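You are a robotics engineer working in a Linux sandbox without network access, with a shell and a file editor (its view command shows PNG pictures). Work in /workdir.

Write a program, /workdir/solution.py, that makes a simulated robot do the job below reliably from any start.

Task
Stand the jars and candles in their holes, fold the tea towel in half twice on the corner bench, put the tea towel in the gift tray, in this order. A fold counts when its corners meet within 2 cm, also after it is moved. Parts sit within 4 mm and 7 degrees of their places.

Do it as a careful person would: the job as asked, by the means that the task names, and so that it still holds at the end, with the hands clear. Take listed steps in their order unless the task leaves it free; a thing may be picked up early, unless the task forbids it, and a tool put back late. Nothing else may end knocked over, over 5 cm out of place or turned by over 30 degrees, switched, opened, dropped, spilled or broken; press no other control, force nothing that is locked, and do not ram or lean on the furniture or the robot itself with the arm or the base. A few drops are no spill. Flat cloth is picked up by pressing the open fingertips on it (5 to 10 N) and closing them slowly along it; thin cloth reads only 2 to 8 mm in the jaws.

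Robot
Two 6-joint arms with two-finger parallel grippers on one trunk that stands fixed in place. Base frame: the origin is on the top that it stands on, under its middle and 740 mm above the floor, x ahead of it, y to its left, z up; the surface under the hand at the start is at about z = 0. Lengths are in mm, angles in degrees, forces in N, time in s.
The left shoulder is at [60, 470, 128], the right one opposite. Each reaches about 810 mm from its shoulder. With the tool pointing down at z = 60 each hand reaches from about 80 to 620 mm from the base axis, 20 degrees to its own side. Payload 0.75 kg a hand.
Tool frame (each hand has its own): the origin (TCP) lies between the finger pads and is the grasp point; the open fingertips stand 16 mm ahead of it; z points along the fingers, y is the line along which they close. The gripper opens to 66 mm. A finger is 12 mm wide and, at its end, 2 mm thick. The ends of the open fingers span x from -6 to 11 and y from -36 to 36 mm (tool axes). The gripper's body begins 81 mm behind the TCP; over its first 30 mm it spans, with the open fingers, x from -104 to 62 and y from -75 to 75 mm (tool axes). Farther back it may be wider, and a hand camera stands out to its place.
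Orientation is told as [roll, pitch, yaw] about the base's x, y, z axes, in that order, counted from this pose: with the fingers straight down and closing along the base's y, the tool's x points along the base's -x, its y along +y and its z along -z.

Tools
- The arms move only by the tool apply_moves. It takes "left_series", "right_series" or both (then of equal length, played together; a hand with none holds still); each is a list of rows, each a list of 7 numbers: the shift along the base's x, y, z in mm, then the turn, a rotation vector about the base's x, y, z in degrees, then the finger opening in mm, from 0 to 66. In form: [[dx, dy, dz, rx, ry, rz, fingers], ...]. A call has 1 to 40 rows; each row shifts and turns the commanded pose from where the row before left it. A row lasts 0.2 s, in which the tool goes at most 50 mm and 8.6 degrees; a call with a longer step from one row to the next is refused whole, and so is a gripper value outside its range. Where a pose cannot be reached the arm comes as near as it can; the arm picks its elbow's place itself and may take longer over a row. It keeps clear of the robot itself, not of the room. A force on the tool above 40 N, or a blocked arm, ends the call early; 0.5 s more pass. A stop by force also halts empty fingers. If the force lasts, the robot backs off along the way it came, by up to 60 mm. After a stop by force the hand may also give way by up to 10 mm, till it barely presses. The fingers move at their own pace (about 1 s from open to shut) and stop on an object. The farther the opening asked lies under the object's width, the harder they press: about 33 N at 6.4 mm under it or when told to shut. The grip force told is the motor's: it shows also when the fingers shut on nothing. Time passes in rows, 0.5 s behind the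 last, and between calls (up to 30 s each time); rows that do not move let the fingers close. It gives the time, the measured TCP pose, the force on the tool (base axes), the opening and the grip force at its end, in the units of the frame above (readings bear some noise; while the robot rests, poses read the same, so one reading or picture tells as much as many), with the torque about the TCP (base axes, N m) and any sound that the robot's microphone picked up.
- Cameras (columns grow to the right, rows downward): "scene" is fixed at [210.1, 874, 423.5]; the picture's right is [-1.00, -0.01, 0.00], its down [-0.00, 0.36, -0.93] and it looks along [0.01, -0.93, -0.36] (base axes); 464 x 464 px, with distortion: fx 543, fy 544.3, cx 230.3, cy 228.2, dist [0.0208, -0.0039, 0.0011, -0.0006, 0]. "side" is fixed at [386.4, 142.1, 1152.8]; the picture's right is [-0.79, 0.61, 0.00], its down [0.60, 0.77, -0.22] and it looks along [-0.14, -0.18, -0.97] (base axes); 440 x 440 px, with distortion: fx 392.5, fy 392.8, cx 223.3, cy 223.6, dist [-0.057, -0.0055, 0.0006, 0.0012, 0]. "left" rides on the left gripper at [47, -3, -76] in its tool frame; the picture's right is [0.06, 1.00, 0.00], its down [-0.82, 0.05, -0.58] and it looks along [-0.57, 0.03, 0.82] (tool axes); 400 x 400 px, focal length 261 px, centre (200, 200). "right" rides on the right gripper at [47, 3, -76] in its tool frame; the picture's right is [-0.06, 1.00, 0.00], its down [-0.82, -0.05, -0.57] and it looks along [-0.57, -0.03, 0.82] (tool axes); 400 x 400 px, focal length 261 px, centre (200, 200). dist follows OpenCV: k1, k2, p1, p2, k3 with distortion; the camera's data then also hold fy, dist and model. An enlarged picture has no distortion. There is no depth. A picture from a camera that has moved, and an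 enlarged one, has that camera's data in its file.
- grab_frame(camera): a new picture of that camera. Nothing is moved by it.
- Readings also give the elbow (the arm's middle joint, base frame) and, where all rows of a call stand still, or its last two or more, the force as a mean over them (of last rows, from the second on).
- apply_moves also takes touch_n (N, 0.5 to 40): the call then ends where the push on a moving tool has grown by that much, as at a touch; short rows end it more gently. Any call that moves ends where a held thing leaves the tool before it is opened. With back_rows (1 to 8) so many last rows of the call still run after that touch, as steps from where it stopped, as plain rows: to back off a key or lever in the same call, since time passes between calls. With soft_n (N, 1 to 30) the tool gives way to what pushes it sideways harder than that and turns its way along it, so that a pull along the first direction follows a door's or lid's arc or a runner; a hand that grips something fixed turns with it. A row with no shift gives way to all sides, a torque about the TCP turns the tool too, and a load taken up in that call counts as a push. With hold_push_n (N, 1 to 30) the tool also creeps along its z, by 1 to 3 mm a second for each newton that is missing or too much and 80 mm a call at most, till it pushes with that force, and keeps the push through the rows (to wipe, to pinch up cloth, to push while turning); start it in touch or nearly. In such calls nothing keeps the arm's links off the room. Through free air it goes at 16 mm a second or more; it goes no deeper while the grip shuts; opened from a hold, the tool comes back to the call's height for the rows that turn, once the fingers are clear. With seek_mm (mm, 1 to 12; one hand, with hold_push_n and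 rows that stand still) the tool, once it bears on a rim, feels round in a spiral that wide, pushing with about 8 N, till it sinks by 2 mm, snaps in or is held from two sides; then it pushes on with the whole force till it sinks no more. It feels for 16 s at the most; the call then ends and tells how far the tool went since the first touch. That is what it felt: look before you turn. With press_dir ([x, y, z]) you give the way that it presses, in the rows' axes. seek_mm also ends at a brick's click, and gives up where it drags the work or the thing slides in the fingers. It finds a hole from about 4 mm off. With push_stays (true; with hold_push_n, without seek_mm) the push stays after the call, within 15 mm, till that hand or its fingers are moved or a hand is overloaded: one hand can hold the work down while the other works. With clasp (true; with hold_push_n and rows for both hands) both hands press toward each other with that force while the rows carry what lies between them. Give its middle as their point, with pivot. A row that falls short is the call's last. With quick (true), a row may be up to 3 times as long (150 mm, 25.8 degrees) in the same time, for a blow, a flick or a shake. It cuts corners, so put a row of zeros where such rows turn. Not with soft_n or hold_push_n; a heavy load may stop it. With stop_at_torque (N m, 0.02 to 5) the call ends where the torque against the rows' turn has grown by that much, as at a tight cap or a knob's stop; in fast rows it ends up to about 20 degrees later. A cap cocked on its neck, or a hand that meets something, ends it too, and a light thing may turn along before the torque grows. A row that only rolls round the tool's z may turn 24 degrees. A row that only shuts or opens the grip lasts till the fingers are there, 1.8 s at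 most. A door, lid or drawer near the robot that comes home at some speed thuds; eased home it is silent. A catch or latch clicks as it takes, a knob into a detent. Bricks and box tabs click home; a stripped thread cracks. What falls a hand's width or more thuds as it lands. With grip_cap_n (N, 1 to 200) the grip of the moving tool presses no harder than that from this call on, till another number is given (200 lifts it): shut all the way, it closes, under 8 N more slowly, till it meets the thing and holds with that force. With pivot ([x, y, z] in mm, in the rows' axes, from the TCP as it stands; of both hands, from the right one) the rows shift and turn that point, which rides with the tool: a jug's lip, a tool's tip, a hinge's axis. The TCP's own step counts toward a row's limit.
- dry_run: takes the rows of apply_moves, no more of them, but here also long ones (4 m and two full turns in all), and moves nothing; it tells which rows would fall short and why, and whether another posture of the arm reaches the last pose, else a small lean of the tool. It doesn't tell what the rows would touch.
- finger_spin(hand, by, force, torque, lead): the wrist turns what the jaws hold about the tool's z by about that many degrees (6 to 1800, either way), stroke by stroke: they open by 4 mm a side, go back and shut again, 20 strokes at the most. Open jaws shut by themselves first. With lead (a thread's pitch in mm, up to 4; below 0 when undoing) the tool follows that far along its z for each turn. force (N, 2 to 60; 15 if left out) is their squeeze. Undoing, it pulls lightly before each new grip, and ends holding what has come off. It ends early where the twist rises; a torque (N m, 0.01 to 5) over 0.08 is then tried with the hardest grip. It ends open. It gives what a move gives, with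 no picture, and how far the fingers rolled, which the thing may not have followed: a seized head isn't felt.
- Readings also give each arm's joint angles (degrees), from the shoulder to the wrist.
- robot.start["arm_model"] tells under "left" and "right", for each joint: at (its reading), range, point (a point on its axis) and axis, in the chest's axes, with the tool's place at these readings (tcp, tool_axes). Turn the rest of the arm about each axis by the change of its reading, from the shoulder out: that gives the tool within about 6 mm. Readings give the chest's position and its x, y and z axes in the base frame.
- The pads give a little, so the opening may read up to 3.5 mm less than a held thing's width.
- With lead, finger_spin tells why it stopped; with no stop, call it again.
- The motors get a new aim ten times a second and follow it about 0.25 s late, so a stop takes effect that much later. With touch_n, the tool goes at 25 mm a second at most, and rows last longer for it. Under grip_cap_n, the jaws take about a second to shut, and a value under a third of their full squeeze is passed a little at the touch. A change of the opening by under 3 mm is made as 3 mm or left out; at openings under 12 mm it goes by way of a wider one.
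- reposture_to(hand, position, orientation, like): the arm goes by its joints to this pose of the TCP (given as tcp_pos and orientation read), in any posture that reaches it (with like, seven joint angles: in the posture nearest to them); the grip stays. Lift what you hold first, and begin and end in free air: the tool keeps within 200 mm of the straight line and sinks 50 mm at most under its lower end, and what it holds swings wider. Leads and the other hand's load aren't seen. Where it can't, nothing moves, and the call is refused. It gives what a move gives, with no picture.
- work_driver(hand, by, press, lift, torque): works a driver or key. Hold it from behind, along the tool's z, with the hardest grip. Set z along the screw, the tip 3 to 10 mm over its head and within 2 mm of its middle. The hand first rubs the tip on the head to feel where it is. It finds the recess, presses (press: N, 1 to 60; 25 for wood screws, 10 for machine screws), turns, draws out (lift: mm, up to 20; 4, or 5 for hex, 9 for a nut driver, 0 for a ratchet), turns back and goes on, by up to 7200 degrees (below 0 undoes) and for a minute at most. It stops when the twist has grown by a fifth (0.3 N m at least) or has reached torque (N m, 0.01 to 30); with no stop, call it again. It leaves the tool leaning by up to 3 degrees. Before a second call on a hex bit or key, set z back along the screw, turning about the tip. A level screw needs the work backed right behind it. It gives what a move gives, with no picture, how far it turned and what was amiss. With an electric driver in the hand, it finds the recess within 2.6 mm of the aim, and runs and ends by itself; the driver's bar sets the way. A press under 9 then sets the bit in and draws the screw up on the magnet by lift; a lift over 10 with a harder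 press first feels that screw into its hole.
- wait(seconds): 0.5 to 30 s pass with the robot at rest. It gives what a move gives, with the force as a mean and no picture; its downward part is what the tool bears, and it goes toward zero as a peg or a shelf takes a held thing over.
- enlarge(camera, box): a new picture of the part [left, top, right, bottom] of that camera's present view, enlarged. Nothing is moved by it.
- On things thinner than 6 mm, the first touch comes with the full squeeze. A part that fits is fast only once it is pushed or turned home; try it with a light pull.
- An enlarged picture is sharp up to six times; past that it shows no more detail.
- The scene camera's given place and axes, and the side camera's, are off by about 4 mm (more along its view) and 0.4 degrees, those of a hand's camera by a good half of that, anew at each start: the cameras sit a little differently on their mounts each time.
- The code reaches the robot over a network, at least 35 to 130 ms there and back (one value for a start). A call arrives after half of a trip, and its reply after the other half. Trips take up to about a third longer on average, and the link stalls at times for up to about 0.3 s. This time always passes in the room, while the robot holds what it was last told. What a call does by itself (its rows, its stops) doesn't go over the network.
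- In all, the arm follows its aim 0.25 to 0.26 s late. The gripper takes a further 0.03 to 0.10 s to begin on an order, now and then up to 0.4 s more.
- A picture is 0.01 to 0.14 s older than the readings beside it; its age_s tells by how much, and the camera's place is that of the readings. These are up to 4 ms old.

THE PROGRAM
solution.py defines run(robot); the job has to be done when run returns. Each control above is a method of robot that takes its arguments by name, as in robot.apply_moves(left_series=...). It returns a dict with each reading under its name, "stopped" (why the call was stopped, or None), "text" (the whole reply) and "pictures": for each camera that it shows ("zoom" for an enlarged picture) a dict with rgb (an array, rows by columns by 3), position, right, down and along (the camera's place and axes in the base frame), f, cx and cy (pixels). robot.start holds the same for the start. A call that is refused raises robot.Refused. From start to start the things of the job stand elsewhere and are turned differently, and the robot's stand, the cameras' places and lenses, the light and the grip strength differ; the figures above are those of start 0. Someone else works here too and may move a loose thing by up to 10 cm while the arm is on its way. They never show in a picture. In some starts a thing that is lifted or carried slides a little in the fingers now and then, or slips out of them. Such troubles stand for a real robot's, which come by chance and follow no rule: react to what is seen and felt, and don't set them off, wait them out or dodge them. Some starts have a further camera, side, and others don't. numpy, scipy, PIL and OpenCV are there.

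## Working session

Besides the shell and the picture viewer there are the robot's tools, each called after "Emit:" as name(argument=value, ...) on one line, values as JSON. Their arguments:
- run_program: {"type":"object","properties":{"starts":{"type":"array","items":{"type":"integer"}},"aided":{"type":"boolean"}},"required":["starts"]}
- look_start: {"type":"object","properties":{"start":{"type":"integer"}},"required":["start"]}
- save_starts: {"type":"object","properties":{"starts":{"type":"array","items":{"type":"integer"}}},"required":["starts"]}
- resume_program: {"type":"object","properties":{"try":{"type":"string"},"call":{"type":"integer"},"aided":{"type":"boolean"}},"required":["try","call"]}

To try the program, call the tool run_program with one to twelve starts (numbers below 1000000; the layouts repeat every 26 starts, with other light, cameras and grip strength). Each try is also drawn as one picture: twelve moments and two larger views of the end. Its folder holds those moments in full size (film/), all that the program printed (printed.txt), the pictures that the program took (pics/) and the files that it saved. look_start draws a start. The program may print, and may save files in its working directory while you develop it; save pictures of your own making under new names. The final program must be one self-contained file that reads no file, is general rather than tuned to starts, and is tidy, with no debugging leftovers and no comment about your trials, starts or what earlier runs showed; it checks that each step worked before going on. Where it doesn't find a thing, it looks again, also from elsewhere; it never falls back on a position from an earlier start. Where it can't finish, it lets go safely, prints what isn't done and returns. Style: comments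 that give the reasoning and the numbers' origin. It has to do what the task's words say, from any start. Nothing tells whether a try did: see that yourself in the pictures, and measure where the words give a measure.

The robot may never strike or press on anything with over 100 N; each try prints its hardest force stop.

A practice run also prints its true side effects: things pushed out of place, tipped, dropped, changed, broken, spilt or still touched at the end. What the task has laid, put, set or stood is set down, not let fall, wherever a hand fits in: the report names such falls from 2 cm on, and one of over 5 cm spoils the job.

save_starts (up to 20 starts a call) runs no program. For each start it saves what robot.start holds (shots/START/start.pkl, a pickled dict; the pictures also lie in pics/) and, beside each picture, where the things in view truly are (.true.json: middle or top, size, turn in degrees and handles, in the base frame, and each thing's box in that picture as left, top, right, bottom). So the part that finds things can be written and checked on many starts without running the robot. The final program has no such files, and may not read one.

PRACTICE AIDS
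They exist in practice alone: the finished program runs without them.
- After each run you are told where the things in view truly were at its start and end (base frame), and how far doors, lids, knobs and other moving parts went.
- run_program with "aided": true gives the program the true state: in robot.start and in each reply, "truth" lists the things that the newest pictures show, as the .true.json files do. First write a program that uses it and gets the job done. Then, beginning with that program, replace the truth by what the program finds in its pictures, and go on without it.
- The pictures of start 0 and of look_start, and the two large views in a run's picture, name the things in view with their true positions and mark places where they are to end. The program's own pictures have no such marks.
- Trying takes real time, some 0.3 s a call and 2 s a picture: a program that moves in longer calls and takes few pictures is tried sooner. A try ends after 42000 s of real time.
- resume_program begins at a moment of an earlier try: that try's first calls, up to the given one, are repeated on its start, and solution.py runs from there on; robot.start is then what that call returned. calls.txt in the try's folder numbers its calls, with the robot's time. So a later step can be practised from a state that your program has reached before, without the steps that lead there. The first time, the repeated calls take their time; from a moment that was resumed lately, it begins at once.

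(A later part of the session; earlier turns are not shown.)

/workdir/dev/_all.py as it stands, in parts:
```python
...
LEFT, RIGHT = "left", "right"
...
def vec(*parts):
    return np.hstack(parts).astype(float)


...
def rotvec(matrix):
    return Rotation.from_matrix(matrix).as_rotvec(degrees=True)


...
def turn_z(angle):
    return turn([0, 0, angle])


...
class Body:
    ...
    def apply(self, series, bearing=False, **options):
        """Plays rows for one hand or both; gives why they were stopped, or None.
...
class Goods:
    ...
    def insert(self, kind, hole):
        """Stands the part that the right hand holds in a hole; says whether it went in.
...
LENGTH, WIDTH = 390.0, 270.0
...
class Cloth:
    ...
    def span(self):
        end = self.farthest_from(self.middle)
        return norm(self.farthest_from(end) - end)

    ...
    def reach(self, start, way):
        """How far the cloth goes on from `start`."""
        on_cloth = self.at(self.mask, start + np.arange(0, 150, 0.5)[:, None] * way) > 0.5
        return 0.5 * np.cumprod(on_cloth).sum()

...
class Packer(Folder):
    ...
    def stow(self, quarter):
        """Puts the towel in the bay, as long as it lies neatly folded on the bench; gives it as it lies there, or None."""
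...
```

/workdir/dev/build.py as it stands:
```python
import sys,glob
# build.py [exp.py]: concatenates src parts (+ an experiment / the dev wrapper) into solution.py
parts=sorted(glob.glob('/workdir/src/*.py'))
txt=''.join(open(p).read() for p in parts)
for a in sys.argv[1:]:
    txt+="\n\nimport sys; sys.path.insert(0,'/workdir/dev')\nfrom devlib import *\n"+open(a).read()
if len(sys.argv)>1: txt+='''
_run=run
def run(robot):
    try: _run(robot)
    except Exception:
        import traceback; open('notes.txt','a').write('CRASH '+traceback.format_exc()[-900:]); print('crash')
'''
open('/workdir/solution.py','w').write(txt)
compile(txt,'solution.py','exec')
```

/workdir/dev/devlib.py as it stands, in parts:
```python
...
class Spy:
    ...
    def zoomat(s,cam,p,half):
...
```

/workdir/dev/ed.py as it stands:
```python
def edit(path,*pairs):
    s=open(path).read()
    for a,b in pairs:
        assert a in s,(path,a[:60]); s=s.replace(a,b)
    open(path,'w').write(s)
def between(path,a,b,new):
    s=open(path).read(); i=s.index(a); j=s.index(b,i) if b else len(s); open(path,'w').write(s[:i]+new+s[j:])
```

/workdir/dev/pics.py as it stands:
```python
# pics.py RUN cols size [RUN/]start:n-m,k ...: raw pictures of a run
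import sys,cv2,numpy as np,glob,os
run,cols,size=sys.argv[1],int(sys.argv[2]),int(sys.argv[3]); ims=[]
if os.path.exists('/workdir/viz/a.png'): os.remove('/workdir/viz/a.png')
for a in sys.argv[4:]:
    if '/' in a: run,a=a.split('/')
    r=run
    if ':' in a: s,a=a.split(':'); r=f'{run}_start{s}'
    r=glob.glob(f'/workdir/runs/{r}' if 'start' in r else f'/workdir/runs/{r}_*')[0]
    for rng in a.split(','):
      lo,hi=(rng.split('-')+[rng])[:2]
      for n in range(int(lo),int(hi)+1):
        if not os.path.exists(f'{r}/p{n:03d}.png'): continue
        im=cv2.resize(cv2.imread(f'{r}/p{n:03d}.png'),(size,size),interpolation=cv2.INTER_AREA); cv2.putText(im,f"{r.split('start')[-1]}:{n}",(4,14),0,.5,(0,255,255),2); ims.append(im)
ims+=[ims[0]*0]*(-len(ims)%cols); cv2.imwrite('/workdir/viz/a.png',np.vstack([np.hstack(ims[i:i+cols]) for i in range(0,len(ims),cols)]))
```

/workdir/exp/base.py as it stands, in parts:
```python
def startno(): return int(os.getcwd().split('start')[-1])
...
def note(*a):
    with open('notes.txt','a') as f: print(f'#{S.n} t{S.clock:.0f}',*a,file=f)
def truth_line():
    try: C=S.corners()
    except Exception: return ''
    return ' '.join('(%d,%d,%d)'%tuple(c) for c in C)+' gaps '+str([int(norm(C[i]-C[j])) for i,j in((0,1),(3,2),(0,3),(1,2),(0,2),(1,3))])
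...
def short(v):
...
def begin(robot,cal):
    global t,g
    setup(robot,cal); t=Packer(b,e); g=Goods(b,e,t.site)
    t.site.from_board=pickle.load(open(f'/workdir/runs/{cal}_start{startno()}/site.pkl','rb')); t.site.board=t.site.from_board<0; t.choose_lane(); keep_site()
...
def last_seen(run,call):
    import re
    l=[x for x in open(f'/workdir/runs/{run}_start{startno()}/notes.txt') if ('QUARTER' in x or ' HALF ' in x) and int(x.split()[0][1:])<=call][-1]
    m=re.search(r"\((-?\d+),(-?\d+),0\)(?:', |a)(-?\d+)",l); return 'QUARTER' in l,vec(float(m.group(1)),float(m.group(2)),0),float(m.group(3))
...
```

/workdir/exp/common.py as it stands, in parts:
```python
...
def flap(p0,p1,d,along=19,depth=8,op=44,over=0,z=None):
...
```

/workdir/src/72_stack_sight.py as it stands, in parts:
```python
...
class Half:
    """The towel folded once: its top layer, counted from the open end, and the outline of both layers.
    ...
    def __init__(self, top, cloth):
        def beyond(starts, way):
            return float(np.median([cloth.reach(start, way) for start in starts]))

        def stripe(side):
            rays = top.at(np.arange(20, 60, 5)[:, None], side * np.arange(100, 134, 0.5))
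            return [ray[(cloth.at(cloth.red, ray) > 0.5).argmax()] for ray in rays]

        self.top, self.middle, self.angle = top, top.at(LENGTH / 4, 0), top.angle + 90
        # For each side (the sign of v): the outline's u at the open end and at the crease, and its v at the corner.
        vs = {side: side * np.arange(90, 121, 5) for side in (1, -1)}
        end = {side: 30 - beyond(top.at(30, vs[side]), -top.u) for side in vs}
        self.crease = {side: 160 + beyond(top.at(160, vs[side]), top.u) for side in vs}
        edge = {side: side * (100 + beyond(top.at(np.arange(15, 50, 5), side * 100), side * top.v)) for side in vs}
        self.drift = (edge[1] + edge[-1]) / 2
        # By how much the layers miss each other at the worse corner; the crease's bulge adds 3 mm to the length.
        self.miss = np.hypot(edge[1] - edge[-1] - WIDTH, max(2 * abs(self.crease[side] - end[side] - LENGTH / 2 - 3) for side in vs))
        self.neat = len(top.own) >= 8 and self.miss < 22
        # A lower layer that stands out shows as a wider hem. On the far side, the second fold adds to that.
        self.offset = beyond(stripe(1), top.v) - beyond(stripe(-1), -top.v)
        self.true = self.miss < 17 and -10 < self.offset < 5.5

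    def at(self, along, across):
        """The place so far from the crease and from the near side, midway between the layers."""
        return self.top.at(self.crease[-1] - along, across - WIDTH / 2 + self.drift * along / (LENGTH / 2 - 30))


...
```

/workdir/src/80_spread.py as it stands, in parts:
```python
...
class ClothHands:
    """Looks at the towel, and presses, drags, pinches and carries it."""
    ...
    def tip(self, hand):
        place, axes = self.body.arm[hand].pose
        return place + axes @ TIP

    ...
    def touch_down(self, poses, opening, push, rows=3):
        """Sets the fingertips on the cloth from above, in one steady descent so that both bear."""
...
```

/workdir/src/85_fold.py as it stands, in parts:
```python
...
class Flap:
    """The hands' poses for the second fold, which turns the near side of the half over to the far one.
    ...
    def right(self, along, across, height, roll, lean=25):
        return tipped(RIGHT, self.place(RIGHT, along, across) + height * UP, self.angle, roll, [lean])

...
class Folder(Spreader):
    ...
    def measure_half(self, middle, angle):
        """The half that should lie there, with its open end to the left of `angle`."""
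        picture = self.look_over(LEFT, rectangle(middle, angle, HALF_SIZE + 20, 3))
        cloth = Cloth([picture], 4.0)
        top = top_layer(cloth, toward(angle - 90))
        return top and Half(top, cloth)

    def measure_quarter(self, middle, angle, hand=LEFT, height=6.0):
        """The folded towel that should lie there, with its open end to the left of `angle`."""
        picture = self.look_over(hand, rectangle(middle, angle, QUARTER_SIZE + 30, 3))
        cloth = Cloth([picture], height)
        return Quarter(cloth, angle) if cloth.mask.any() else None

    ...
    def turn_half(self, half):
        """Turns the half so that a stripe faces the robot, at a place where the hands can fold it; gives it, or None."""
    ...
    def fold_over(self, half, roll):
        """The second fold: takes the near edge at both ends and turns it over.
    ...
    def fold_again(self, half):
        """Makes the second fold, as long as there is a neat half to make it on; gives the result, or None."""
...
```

```bash
cd /workdir && cat > /tmp/e1.py <<'EOF'
import sys; sys.path.insert(0,'/workdir/dev')
from ed import *
edit('/workdir/src/72_stack_sight.py',
('''        self.miss = np.hypot(edge[1] - edge[-1] - WIDTH, max(2 * abs(self.crease[side] - end[side] - LENGTH / 2 - 3) for side in vs))
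''','''        # An outline that is too short tells only of a ripple or a curl.
        self.miss = np.hypot(edge[1] - edge[-1] - WIDTH, 2 * max(0, *(self.crease[side] - end[side] - LENGTH / 2 - 3 for side in vs)))
'''),
("        self.true = self.miss < 17 and -10 < self.offset < 5.5\n","        self.true = self.miss < 17 and -10 < self.offset < 5.5 and min(self.crease[side] - end[side] for side in vs) > 188\n"),
('''        return self.top.at(self.crease[-1] - along, across - WIDTH / 2 + self.drift * along / (LENGTH / 2 - 30))
''','''        share = along / (LENGTH / 2 - 30)
        return self.top.at(self.crease[-1] + share * (31 - self.crease[-1]), across - WIDTH / 2 + share * self.drift)
'''))
EOF
python3 /tmp/e1.py; cat > exp/e11.py <<'EOF'
RUN='148'; CALL={82:401,80:582,85:354,81:515}
def spans(h,cloth):
    top=h.top; span=lambda s,w: cloth.reach(s,w)+cloth.reach(s,-w)
    return [int(span(top.at(u,0),top.v)) for u in (15,30,97,170)],[int(span(top.at(97,v),top.u)) for v in (-110,0,110)]
_hi=Half.__init__
def hi(self,top,cloth): _hi(self,top,cloth); note('SPANS',*spans(self,cloth))
Half.__init__=hi
_gl=ClothHands.glide
def gl(self,paths,**k):
    note('glide',{h:(int(rotvec(p[-1][1]@p[0][1].T)[2]),round(float(-p[0][1][2,2]),2)) for h,p in paths.items()}); return _gl(self,paths,**k)
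ClothHands.glide=gl
def run(robot):
    begin(robot,RUN); t.has_hung=True
    _,m,a=last_seen(RUN,CALL[startno()])
    t.stow(t.fold_again(t.measure_half(m,a+90))); note('END')
EOF
python3 dev/build.py exp/base.py exp/e11.py && echo ok
```

```text
ok
```

Emit:
resume_program(try="148_start82", call=401, aided=true)

```text
start 82: the program ran to its end; ended at 847 s after 83 calls; force stops 0; side effects: none; picture: runs/150_start82/film.png
truly, at the start (base frame, mm): gift tray middle [346.0, -276.0, 12.0], turned -30.0 degrees; jam jar middle [306.0, 314.0, 33.0], turned -88.0 degrees; jam jar middle [380.0, 317.0, 33.0], turned -88.0 degrees; jam jar middle [470.0, 308.0, 33.0], turned 18.0 degrees; beeswax candle middle [325.0, 258.0, 41.0], turned -3.0 degrees; beeswax candle middle [382.0, 249.0, 41.0], turned -88.0 degrees; beeswax candle middle [386.0, 195.0, 35.0], turned 107.0 degrees; tea towel middle [403.0, -7.0, 23.0], its own corners [[418.0, 100.0, 2.0], [356.0, -30.0, 1.0], [433.0, -119.0, 1.0], [487.0, 58.0, 1.0]], 24% lying open; corner bench top [350.0, -72.0, 0.0], turned -90.0 degrees; gift tray top [317.0, -325.0, 6.0], turned -30.0 degrees; plywood goods board middle [381.0, 285.0, 5.0], turned -88.0 degrees
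truly, at the end (base frame, mm): gift tray middle [406.0, -371.0, 12.0], turned -29.0 degrees; jam jar middle [465.0, -265.0, 33.0], turned 161.0 degrees; jam jar middle [531.0, -301.0, 33.0], turned 167.0 degrees; jam jar middle [399.0, -228.0, 33.0], turned -76.0 degrees; beeswax candle middle [370.0, -281.0, 41.0], turned -87.0 degrees; beeswax candle middle [436.0, -317.0, 41.0], turned -165.0 degrees; beeswax candle middle [501.0, -353.0, 41.0], turned 20.0 degrees; tea towel middle [377.0, -418.0, 10.0], its own corners [[331.0, -313.0, 7.0], [328.0, -315.0, 10.0], [326.0, -316.0, 12.0], [312.0, -327.0, 12.0]], 27% lying open; corner bench top [350.0, -72.0, 0.0], turned -90.0 degrees; gift tray top [378.0, -421.0, 6.0], turned -29.0 degrees; plywood goods board middle [381.0, 285.0, 5.0], turned -88.0 degrees; green t-shirt middle [429.0, 460.0, 35.0], its own corners (two of the hem, then the upper outer ends) [[331.0, 438.0, 2.0], [421.0, 425.0, 1.0], [500.0, 389.0, 1.0], [394.0, 558.0, 1.0]], the middle of its top edge [526.0, 499.0, 8.0], 22% lying open
```

Emit:
resume_program(try="148_start81", call=515, aided=true)

```text
start 81: the program ran to its end; ended at 1013 s after 62 calls; force stops 0; side effects: none; picture: runs/151_start81/film.png
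truly, at the start (base frame, mm): gift tray middle [389.0, -252.0, 12.0], turned -177.0 degrees; jam jar middle [246.0, 367.0, 33.0], turned -112.0 degrees; jam jar middle [315.0, 356.0, 33.0], turned -85.0 degrees; jam jar middle [380.0, 349.0, 33.0], turned 136.0 degrees; beeswax candle middle [409.0, 283.0, 41.0], turned -6.0 degrees; beeswax candle middle [296.0, 307.0, 41.0], turned 82.0 degrees; beeswax candle middle [365.0, 292.0, 41.0], turned 23.0 degrees; tea towel middle [388.0, -16.0, 22.0], its own corners [[412.0, 101.0, 2.0], [337.0, -28.0, 1.0], [403.0, -121.0, 7.0], [478.0, 27.0, 1.0]], 24% lying open; corner bench top [300.0, -22.0, 0.0], turned -90.0 degrees; gift tray top [386.0, -195.0, 6.0], turned -177.0 degrees; plywood goods board middle [318.0, 325.0, 5.0], turned -85.0 degrees; green t-shirt middle [378.0, 510.0, 35.0], its own corners (two of the hem, then the upper outer ends) [[281.0, 489.0, 2.0], [371.0, 475.0, 1.0], [450.0, 439.0, 1.0], [344.0, 608.0, 1.0]], the middle of its top edge [476.0, 549.0, 8.0], 22% lying open
truly, at the end (base frame, mm): gift tray middle [354.0, -354.0, 12.0], turned -175.0 degrees; jam jar middle [439.0, -469.0, 33.0], turned -167.0 degrees; jam jar middle [290.0, -482.0, 33.0], turned -163.0 degrees; jam jar middle [364.0, -476.0, 33.0], turned -35.0 degrees; beeswax candle middle [434.0, -409.0, 41.0], turned -67.0 degrees; beeswax candle middle [284.0, -422.0, 41.0], turned 31.0 degrees; beeswax candle middle [360.0, -416.0, 41.0], turned -32.0 degrees; tea towel middle [343.0, 53.0, 3.0], its own corners [[479.0, 152.0, 1.0], [473.0, 155.0, 5.0], [196.0, 130.0, 4.0], [200.0, 134.0, 1.0]], 47% lying open; corner bench top [300.0, -22.0, 0.0], turned -90.0 degrees; gift tray top [349.0, -297.0, 6.0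], turned -175.0 degrees; plywood goods board middle [318.0, 325.0, 5.0], turned -85.0 degrees
```

```bash
cd /workdir && cat runs/150_start82/notes.txt runs/151_start81/notes.txt | cut -c1-200
```

```text
#2 t676 SPANS [275, 275, 275, 277] [199, 196, 198]
#2 t676 HALF [1] Half(297,24,0)a-2 n9 miss9 off-3.2 c198/198 (204,160,1) (202,160,5) (200,-110,1) (205,-114,1) gaps [4, 6, 274, 270, 270, 274]
#6 t690 glide {'left': (-88, 1.0), 'right': (-88, 1.0)}
#10 t704 SPANS [274, 275, 274, 276] [196, 191, 195]
#10 t704 HALF [2] Half(349,47,0)a-86 n9 miss7 off-2.0 c196/196 (482,151,1) (481,152,5) (210,126,1) (209,121,2) gaps [4, 5, 274, 272, 273, 273]
#13 t709 sight [4] -> {l:(4,-3,0), r:(4,-6,0)} open (482,151,1) (481,152,5) (210,126,1) (209,121,2) gaps [4, 5, 274, 272, 273, 273]
#37 t745 sight [6] -> {l:(7,-2,0), r:(-3,-5,0)} open (487,150,1) (487,151,5) (337,136,132) (335,135,129) gaps [4, 3, 199, 197, 199, 196]
#41 t753 fold_over Half(349,47,0)a-86 n9 miss7 off-2.0 c196/196 5 -> None open 20.5 20.0
#43 t757 QUARTER [7] ('(414,55,0)', 2, 139, 201, 0.95) (480,153,1) (480,155,4) (474,154,6) (462,155,7) gaps [3, 12, 19, 6, 7, 18]
#47 t771 glide {'left': (-92, 1.0), 'right': (-92, 0.97)}
#51 t784 QUARTER [8] ('(401,47,0)', -85, 140, 202, 0.95) (506,-20,1) (507,-20,5) (506,-13,8) (507,-2,8) gaps [4, 11, 19, 7, 9, 18]
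#76 t824 take_quarter Quarter 26 -> Scoop open 23.8 3.3
#83 t847 QUARTER [11] ('(378,-419,0)', 241, 140, 208, 0.93) (331,-313,7) (328,-315,10) (326,-316,12) (312,-327,12) gaps [4, 17, 24, 3, 7, 20]
#83 t847 END
#2 t888 SPANS [282, 281, 280, 274] [192, 195, 199]
#2 t888 HALF [1] Half(298,18,0)a0 n9 miss11 off3.5 c198/190 (209,161,1) (205,154,5) (211,-122,4) (206,-117,1) gaps [9, 7, 278, 276, 283, 271]
#6 t906 glide {'left': (-90, 1.0), 'right': (-90, 1.0)}
#10 t921 SPANS [281, 280, 276, 273] [190, 191, 197]
#10 t921 HALF [2] Half(336,53,0)a-87 n9 miss9 off2.5 c197/192 (479,156,1) (473,159,5) (197,139,4) (201,144,1) gaps [7, 7, 278, 276, 282, 272]
#13 t925 sight [4] -> {l:(3,-1,0), r:(2,-3,0)} open (479,156,1) (473,159,5) (197,139,4) (201,144,1) gaps [7, 7, 278, 276, 282, 272]
#19 t938 SLIP ['fold_again', 'fold_over', 'sweep'] 65.9 0.0
#21 t940 set_down -> None open 65.9 43.7
#23 t944 SPANS [281, 279, 271, 263] [184, 195, 197]
#23 t944 HALF [5] Half(334,52,0)a-88 n9 miss12 off2.5 c197/188 (479,152,1) (473,155,5) (196,137,4) (200,142,1) gaps [7, 7, 279, 277, 283, 273]
#26 t948 sight [7] -> {l:(3,-1,0), r:(1,0,0)} open (479,152,1) (473,155,5) (196,137,4) (200,142,1) gaps [7, 7, 279, 277, 283, 273]
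#32 t960 SLIP ['fold_again', 'fold_over', 'sweep'] 65.9 0.0
#34 t963 set_down -> None open 65.9 44.3
#36 t967 SPANS [281, 279, 268, 255] [184, 195, 198]
#36 t967 HALF [8] Half(335,51,0)a-88 n8 miss12 off2.5 c197/186 (479,152,1) (473,155,5) (196,134,4) (200,139,1) gaps [7, 7, 279, 277, 283, 273]
#39 t971 sight [10] -> {l:(3,-1,0), r:(2,-2,0)} open (479,152,1) (473,155,5) (196,134,4) (200,139,1) gaps [7, 7, 279, 277, 283, 273]
#45 t983 SLIP ['fold_again', 'fold_over', 'sweep'] 65.9 0.0
#47 t986 set_down -> None open 65.9 43.9
#49 t990 SPANS [282, 279, 267, 251] [180, 194, 197]
#49 t990 HALF [11] Half(335,51,0)a-87 n8 miss11 off3.0 c197/185 (479,152,1) (473,155,5) (196,132,4) (200,137,1) gaps [7, 7, 279, 277, 283, 273]
#52 t994 sight [13] -> {l:(3,-1,0), r:(2,-2,0)} open (479,152,1) (473,155,5) (196,132,4) (200,137,1) gaps [7, 7, 279, 277, 283, 273]
#58 t1006 SLIP ['fold_again', 'fold_over', 'sweep'] 65.9 0.0
#60 t1009 set_down -> None open 65.9 44.3
#62 t1013 SPANS [282, 279, 265, 247] [178, 194, 198]
#62 t1013 HALF [14] Half(336,51,0)a-87 n8 miss12 off3.0 c197/182 (479,152,1) (473,155,5) (196,130,4) (200,134,1) gaps [7, 6, 279, 278, 283, 273]
#62 t1013 END
```

```bash
cd /workdir && cat > exp/e12.py <<'EOF'
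RUN='148'; CALL={82:401,80:582,85:354,81:515}
def run(robot):
    begin(robot,RUN); t.has_hung=True
    _,m,a=last_seen(RUN,CALL[startno()])
    half=t.turn_half(t.measure_half(m,a+90))
    if startno()==82:
        _c=t.carry
        def carry(steps,**k):
            if LEFT not in steps[0]: return _c(steps,**k)
            for st in ([steps] if len(steps)<3 else [steps[:len(steps)//2],steps[len(steps)//2:]]):
                _c(st,**k); p=t.tip(LEFT); S.zoomat('scene',vec(p[0],p[1]+25,max(p[2]-25,15)),55 if p[2]<40 and p[0]<300 else 85); note('pic',S.np,short(turn_z(-half.angle)@(p-half.at(165,0))),L.opening,truth_line())
        t.carry=carry
        t.fold_over(half,5); t.measure_quarter(half.at(LENGTH/4,3*WIDTH/4),half.angle)
    else:
        p=half.at(9,10); flap=Flap(half.at,half.angle); S.zoomat('scene',p,45)
        t.touch_down({RIGHT:flap.right(9,2,2,5,15)},40,6); S.zoomat('scene',p,45); S.grab_frame(camera='right')
        for o in (32,24,16,0):
            b.apply({RIGHT:[vec(half.top.v*(4 if o else 8),0,0,0,o).tolist()]},hold_push_n=6); S.zoomat('scene',p,45); S.grab_frame(camera='right'); note(R.opening)
EOF
python3 dev/build.py exp/base.py exp/e12.py && echo ok
```

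```text
ok
```

Emit:
resume_program(try="148_start82", call=401, aided=true)

```text
start 82: the program ran to its end; ended at 764 s after 63 calls; force stops 0; side effects: none; picture: runs/152_start82/film.png
truly, at the start (base frame, mm): gift tray middle [346.0, -276.0, 12.0], turned -30.0 degrees; jam jar middle [306.0, 314.0, 33.0], turned -88.0 degrees; jam jar middle [380.0, 317.0, 33.0], turned -88.0 degrees; jam jar middle [470.0, 308.0, 33.0], turned 18.0 degrees; beeswax candle middle [325.0, 258.0, 41.0], turned -3.0 degrees; beeswax candle middle [382.0, 249.0, 41.0], turned -88.0 degrees; beeswax candle middle [386.0, 195.0, 35.0], turned 107.0 degrees; tea towel middle [403.0, -7.0, 23.0], its own corners [[418.0, 100.0, 2.0], [356.0, -30.0, 1.0], [433.0, -119.0, 1.0], [487.0, 58.0, 1.0]], 24% lying open; corner bench top [350.0, -72.0, 0.0], turned -90.0 degrees; gift tray top [317.0, -325.0, 6.0], turned -30.0 degrees; plywood goods board middle [381.0, 285.0, 5.0], turned -88.0 degrees
truly, at the end (base frame, mm): gift tray middle [406.0, -371.0, 12.0], turned -29.0 degrees; jam jar middle [465.0, -265.0, 33.0], turned 161.0 degrees; jam jar middle [531.0, -301.0, 33.0], turned 167.0 degrees; jam jar middle [399.0, -228.0, 33.0], turned -76.0 degrees; beeswax candle middle [370.0, -281.0, 41.0], turned -87.0 degrees; beeswax candle middle [436.0, -317.0, 41.0], turned -165.0 degrees; beeswax candle middle [501.0, -353.0, 41.0], turned 20.0 degrees; tea towel middle [415.0, 57.0, 4.0], its own corners [[481.0, 152.0, 1.0], [481.0, 153.0, 4.0], [468.0, 156.0, 5.0], [465.0, 154.0, 7.0]], 27% lying open; corner bench top [350.0, -72.0, 0.0], turned -90.0 degrees; gift tray top [378.0, -421.0, 6.0], turned -29.0 degrees; plywood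 goods board middle [381.0, 285.0, 5.0], turned -88.0 degrees; green t-shirt middle [429.0, 460.0, 35.0], its own corners (two of the hem, then the upper outer ends) [[331.0, 438.0, 2.0], [421.0, 425.0, 1.0], [500.0, 389.0, 1.0], [394.0, 558.0, 1.0]], the middle of its top edge [526.0, 499.0, 8.0], 22% lying open
```

Emit:
resume_program(try="148_start81", call=515, aided=true)

```text
start 81: the program ran to its end; ended at 936 s after 31 calls; force stops 0; side effects: tea towel is still touched; picture: runs/153_start81/film.png
truly, at the start (base frame, mm): gift tray middle [389.0, -252.0, 12.0], turned -177.0 degrees; jam jar middle [246.0, 367.0, 33.0], turned -112.0 degrees; jam jar middle [315.0, 356.0, 33.0], turned -85.0 degrees; jam jar middle [380.0, 349.0, 33.0], turned 136.0 degrees; beeswax candle middle [409.0, 283.0, 41.0], turned -6.0 degrees; beeswax candle middle [296.0, 307.0, 41.0], turned 82.0 degrees; beeswax candle middle [365.0, 292.0, 41.0], turned 23.0 degrees; tea towel middle [388.0, -16.0, 22.0], its own corners [[412.0, 101.0, 2.0], [337.0, -28.0, 1.0], [403.0, -121.0, 7.0], [478.0, 27.0, 1.0]], 24% lying open; corner bench top [300.0, -22.0, 0.0], turned -90.0 degrees; gift tray top [386.0, -195.0, 6.0], turned -177.0 degrees; plywood goods board middle [318.0, 325.0, 5.0], turned -85.0 degrees; green t-shirt middle [378.0, 510.0, 35.0], its own corners (two of the hem, then the upper outer ends) [[281.0, 489.0, 2.0], [371.0, 475.0, 1.0], [450.0, 439.0, 1.0], [344.0, 608.0, 1.0]], the middle of its top edge [476.0, 549.0, 8.0], 22% lying open
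truly, at the end (base frame, mm): gift tray middle [354.0, -354.0, 12.0], turned -175.0 degrees; jam jar middle [439.0, -469.0, 33.0], turned -167.0 degrees; jam jar middle [290.0, -482.0, 33.0], turned -163.0 degrees; jam jar middle [364.0, -476.0, 33.0], turned -35.0 degrees; beeswax candle middle [434.0, -409.0, 41.0], turned -67.0 degrees; beeswax candle middle [284.0, -422.0, 41.0], turned 31.0 degrees; beeswax candle middle [360.0, -416.0, 41.0], turned -32.0 degrees; tea towel middle [342.0, 54.0, 3.0], its own corners [[478.0, 155.0, 1.0], [472.0, 157.0, 5.0], [196.0, 134.0, 4.0], [201.0, 140.0, 1.0]], 50% lying open; corner bench top [300.0, -22.0, 0.0], turned -90.0 degrees; gift tray top [349.0, -297.0, 6.0], turned -175.0 degrees; plywood goods board middle [318.0, 325.0, 5.0], turned -85.0 degrees; green t-shirt middle [378.0, 510.0, 35.0], its own corners (two of the hem, then the upper outer ends) [[281.0, 489.0, 2.0], [371.0, 475.0, 1.0], [450.0, 439.0, 1.0], [344.0, 608.0, 1.0]], the middle of its top edge [476.0, 549.0, 8.0], 22% lying open
```

```bash
cd /workdir && cat runs/152_start82/notes.txt runs/153_start81/notes.txt | cut -c1-170; ls runs/153_start81/p*.png | wc -l
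```

```text
#2 t676 HALF [1] Half(298,24,0)a-2 n9 miss9 off-3.0 c198/198 (204,160,1) (202,160,5) (200,-110,1) (205,-114,1) gaps [4, 6, 274, 270, 270, 274]
#10 t706 HALF [2] Half(347,47,0)a-86 n9 miss8 off-2.8 c196/196 (479,151,1) (479,152,5) (209,126,1) (207,120,2) gaps [4, 6, 273, 271, 271, 273]
#13 t710 sight [4] -> {l:(5,-4,0), r:(5,-5,0)} open (479,151,1) (479,152,5) (209,126,1) (207,120,2) gaps [4, 6, 273, 271, 271, 273]
#24 t730 pic 6 (11,-118,46) 65.3 (479,151,1) (479,152,5) (208,125,1) (206,120,2) gaps [4, 5, 274, 272, 272, 274]
#28 t734 pic 7 (51,-117,30) 65.3 (479,151,1) (479,152,5) (208,125,1) (206,120,2) gaps [4, 5, 274, 272, 272, 274]
#30 t735 pic 8 (53,-59,32) 65.3 (479,151,1) (479,152,5) (208,122,2) (207,119,2) gaps [4, 3, 273, 272, 272, 274]
#32 t737 pic 9 (52,-3,32) 65.3 (479,151,1) (479,152,5) (212,125,20) (212,124,18) gaps [4, 2, 268, 268, 268, 268]
#34 t738 pic 10 (47,-3,29) 53.5 (479,151,1) (479,152,5) (211,124,22) (211,123,20) gaps [4, 2, 270, 269, 270, 269]
#36 t739 pic 11 (44,-2,23) 40.5 (479,151,1) (479,152,5) (212,125,22) (212,124,20) gaps [4, 2, 269, 268, 269, 268]
#38 t740 pic 12 (43,-3,17) 30.4 (479,151,1) (479,152,5) (213,125,22) (214,123,20) gaps [4, 3, 267, 267, 268, 267]
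#40 t742 pic 13 (40,-3,13) 20.5 (479,151,1) (479,152,5) (213,124,25) (214,123,23) gaps [4, 2, 267, 268, 268, 267]
#42 t742 pic 14 (37,-5,11) 12.3 (479,151,1) (479,152,5) (214,124,26) (214,122,24) gaps [4, 2, 267, 267, 267, 267]
#44 t744 pic 15 (32,-3,4) 2.4 (479,151,1) (479,152,5) (212,125,24) (213,123,21) gaps [4, 3, 268, 269, 269, 268]
#47 t746 pic 16 (60,-3,70) 2.2 (479,151,1) (478,151,5) (251,125,102) (249,123,101) gaps [4, 3, 252, 248, 250, 249]
#49 t749 pic 17 (133,-1,95) 2.4 (483,151,1) (483,151,5) (335,138,129) (334,136,129) gaps [4, 2, 197, 193, 196, 194]
#51 t749 sight [19] -> {l:(6,-1,0), r:(-5,-3,0)} open (483,151,1) (483,151,5) (336,138,129) (334,136,129) gaps [4, 2, 197, 192, 195, 194]
#53 t751 pic 20 (180,3,81) 2.4 (483,151,1) (483,151,5) (389,145,114) (388,144,114) gaps [4, 1, 147, 144, 147, 144]
#55 t752 pic 21 (217,5,52) 2.4 (483,151,1) (483,152,5) (431,151,82) (429,150,83) gaps [4, 2, 98, 92, 96, 94]
#57 t754 pic 22 (232,4,12) 2.4 (483,151,1) (483,151,5) (452,153,37) (450,151,37) gaps [4, 2, 48, 44, 47, 45]
#59 t755 pic 23 (221,9,18) 20.5 (481,152,1) (482,153,5) (446,153,41) (447,149,42) gaps [4, 4, 53, 50, 53, 51]
#61 t758 pic 24 (261,4,76) 20.5 (481,152,1) (481,153,4) (468,156,5) (465,154,7) gaps [3, 4, 17, 13, 14, 16]
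#61 t758 fold_over Half(347,47,0)a-86 n9 miss8 off-2.8 c196/196 5 -> None open 20.5 19.6
#63 t764 QUARTER [25] ('(409,56,0)', 1, 140, 202, 0.94) (481,152,1) (481,153,4) (468,156,5) (465,154,7) gaps [3, 4, 17, 13, 14, 16]
#2 t888 HALF [1] Half(298,18,0)a0 n9 miss10 off3.5 c198/190 (209,161,1) (205,154,5) (211,-122,4) (206,-117,1) gaps [9, 7, 278, 276, 283, 271]
#10 t922 HALF [2] Half(337,51,0)a-86 n9 miss10 off2.0 c196/194 (479,156,1) (473,158,5) (196,135,4) (201,140,1) gaps [7, 7, 278, 277, 283, 272]
#22 t933 32.1
#25 t934 24.7
#28 t935 16.1
#31 t936 0.0
14
```

```bash
cd /workdir && python3 dev/pics.py 152 5 300 82:9,12,15,16,17,20,21,22,23,24 153/81:3,4,6,8,10,5,7,9,11,13
```

```text
(no output)
```

View /workdir/viz/a.png

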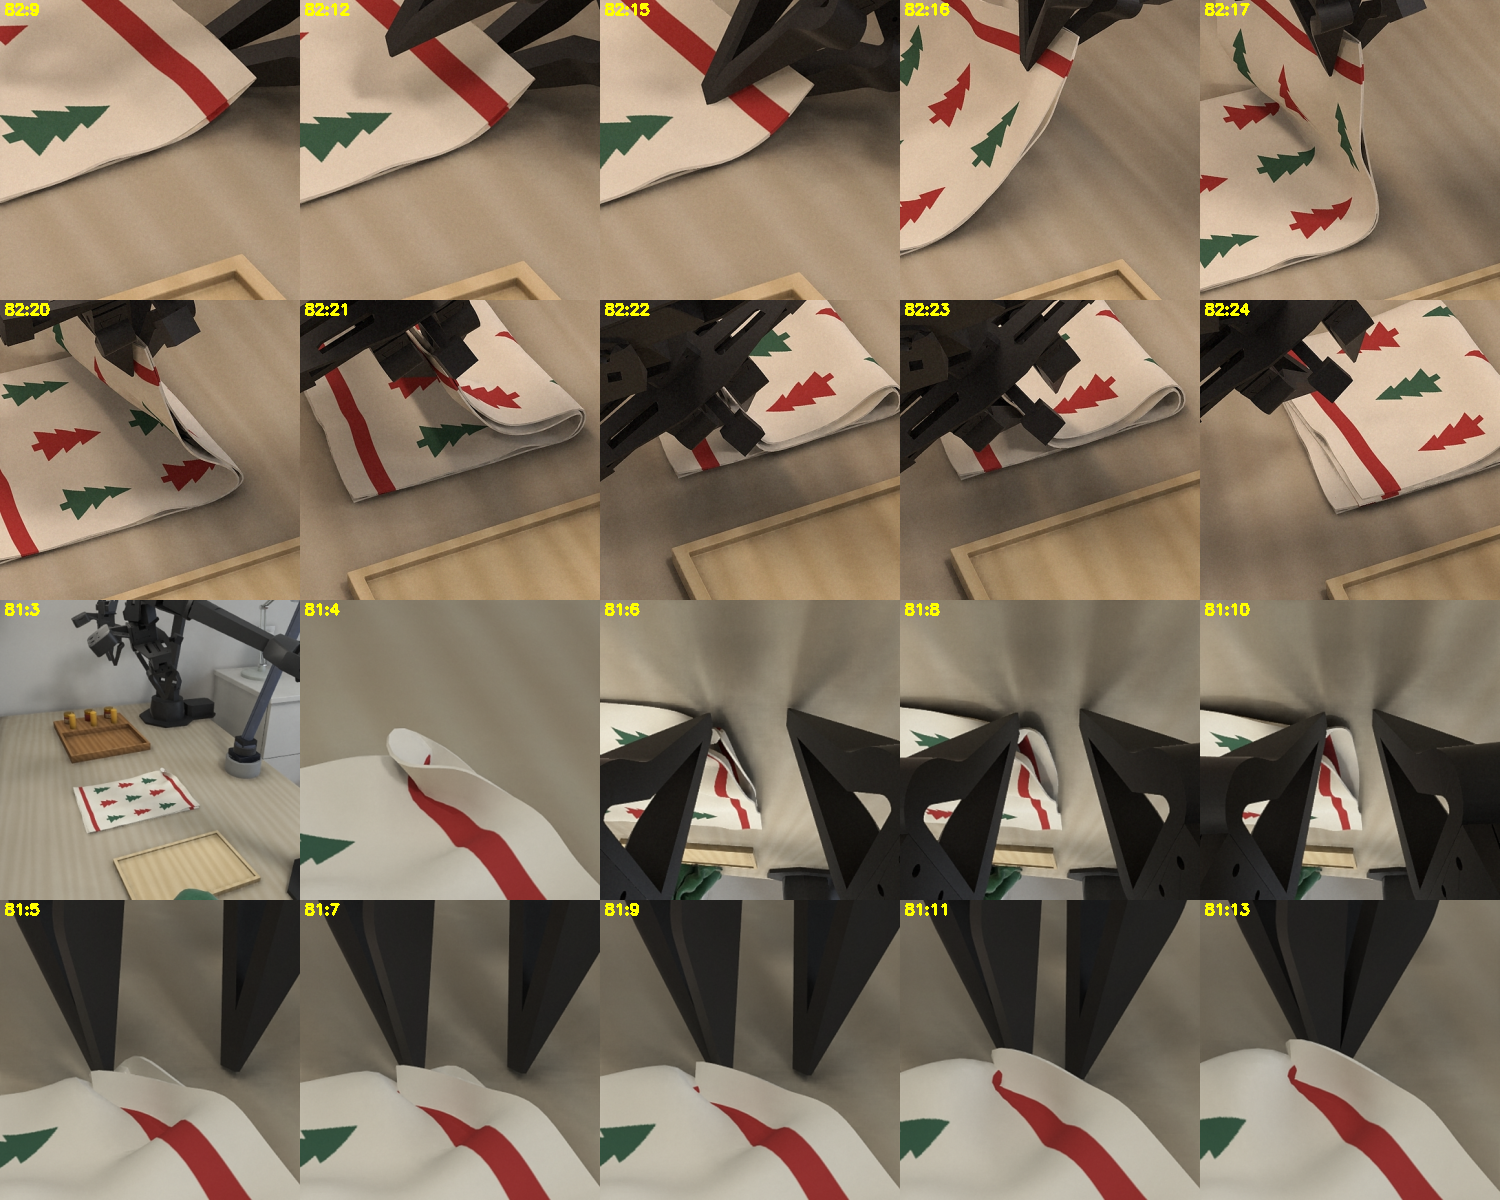

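```bash
cd /workdir && python3 dev/pics.py 150 4 370 82:7,8,11 148/84:136 148/83:123 146/61:133 146/73:123 148/79:119
```

```text
(no output)
```

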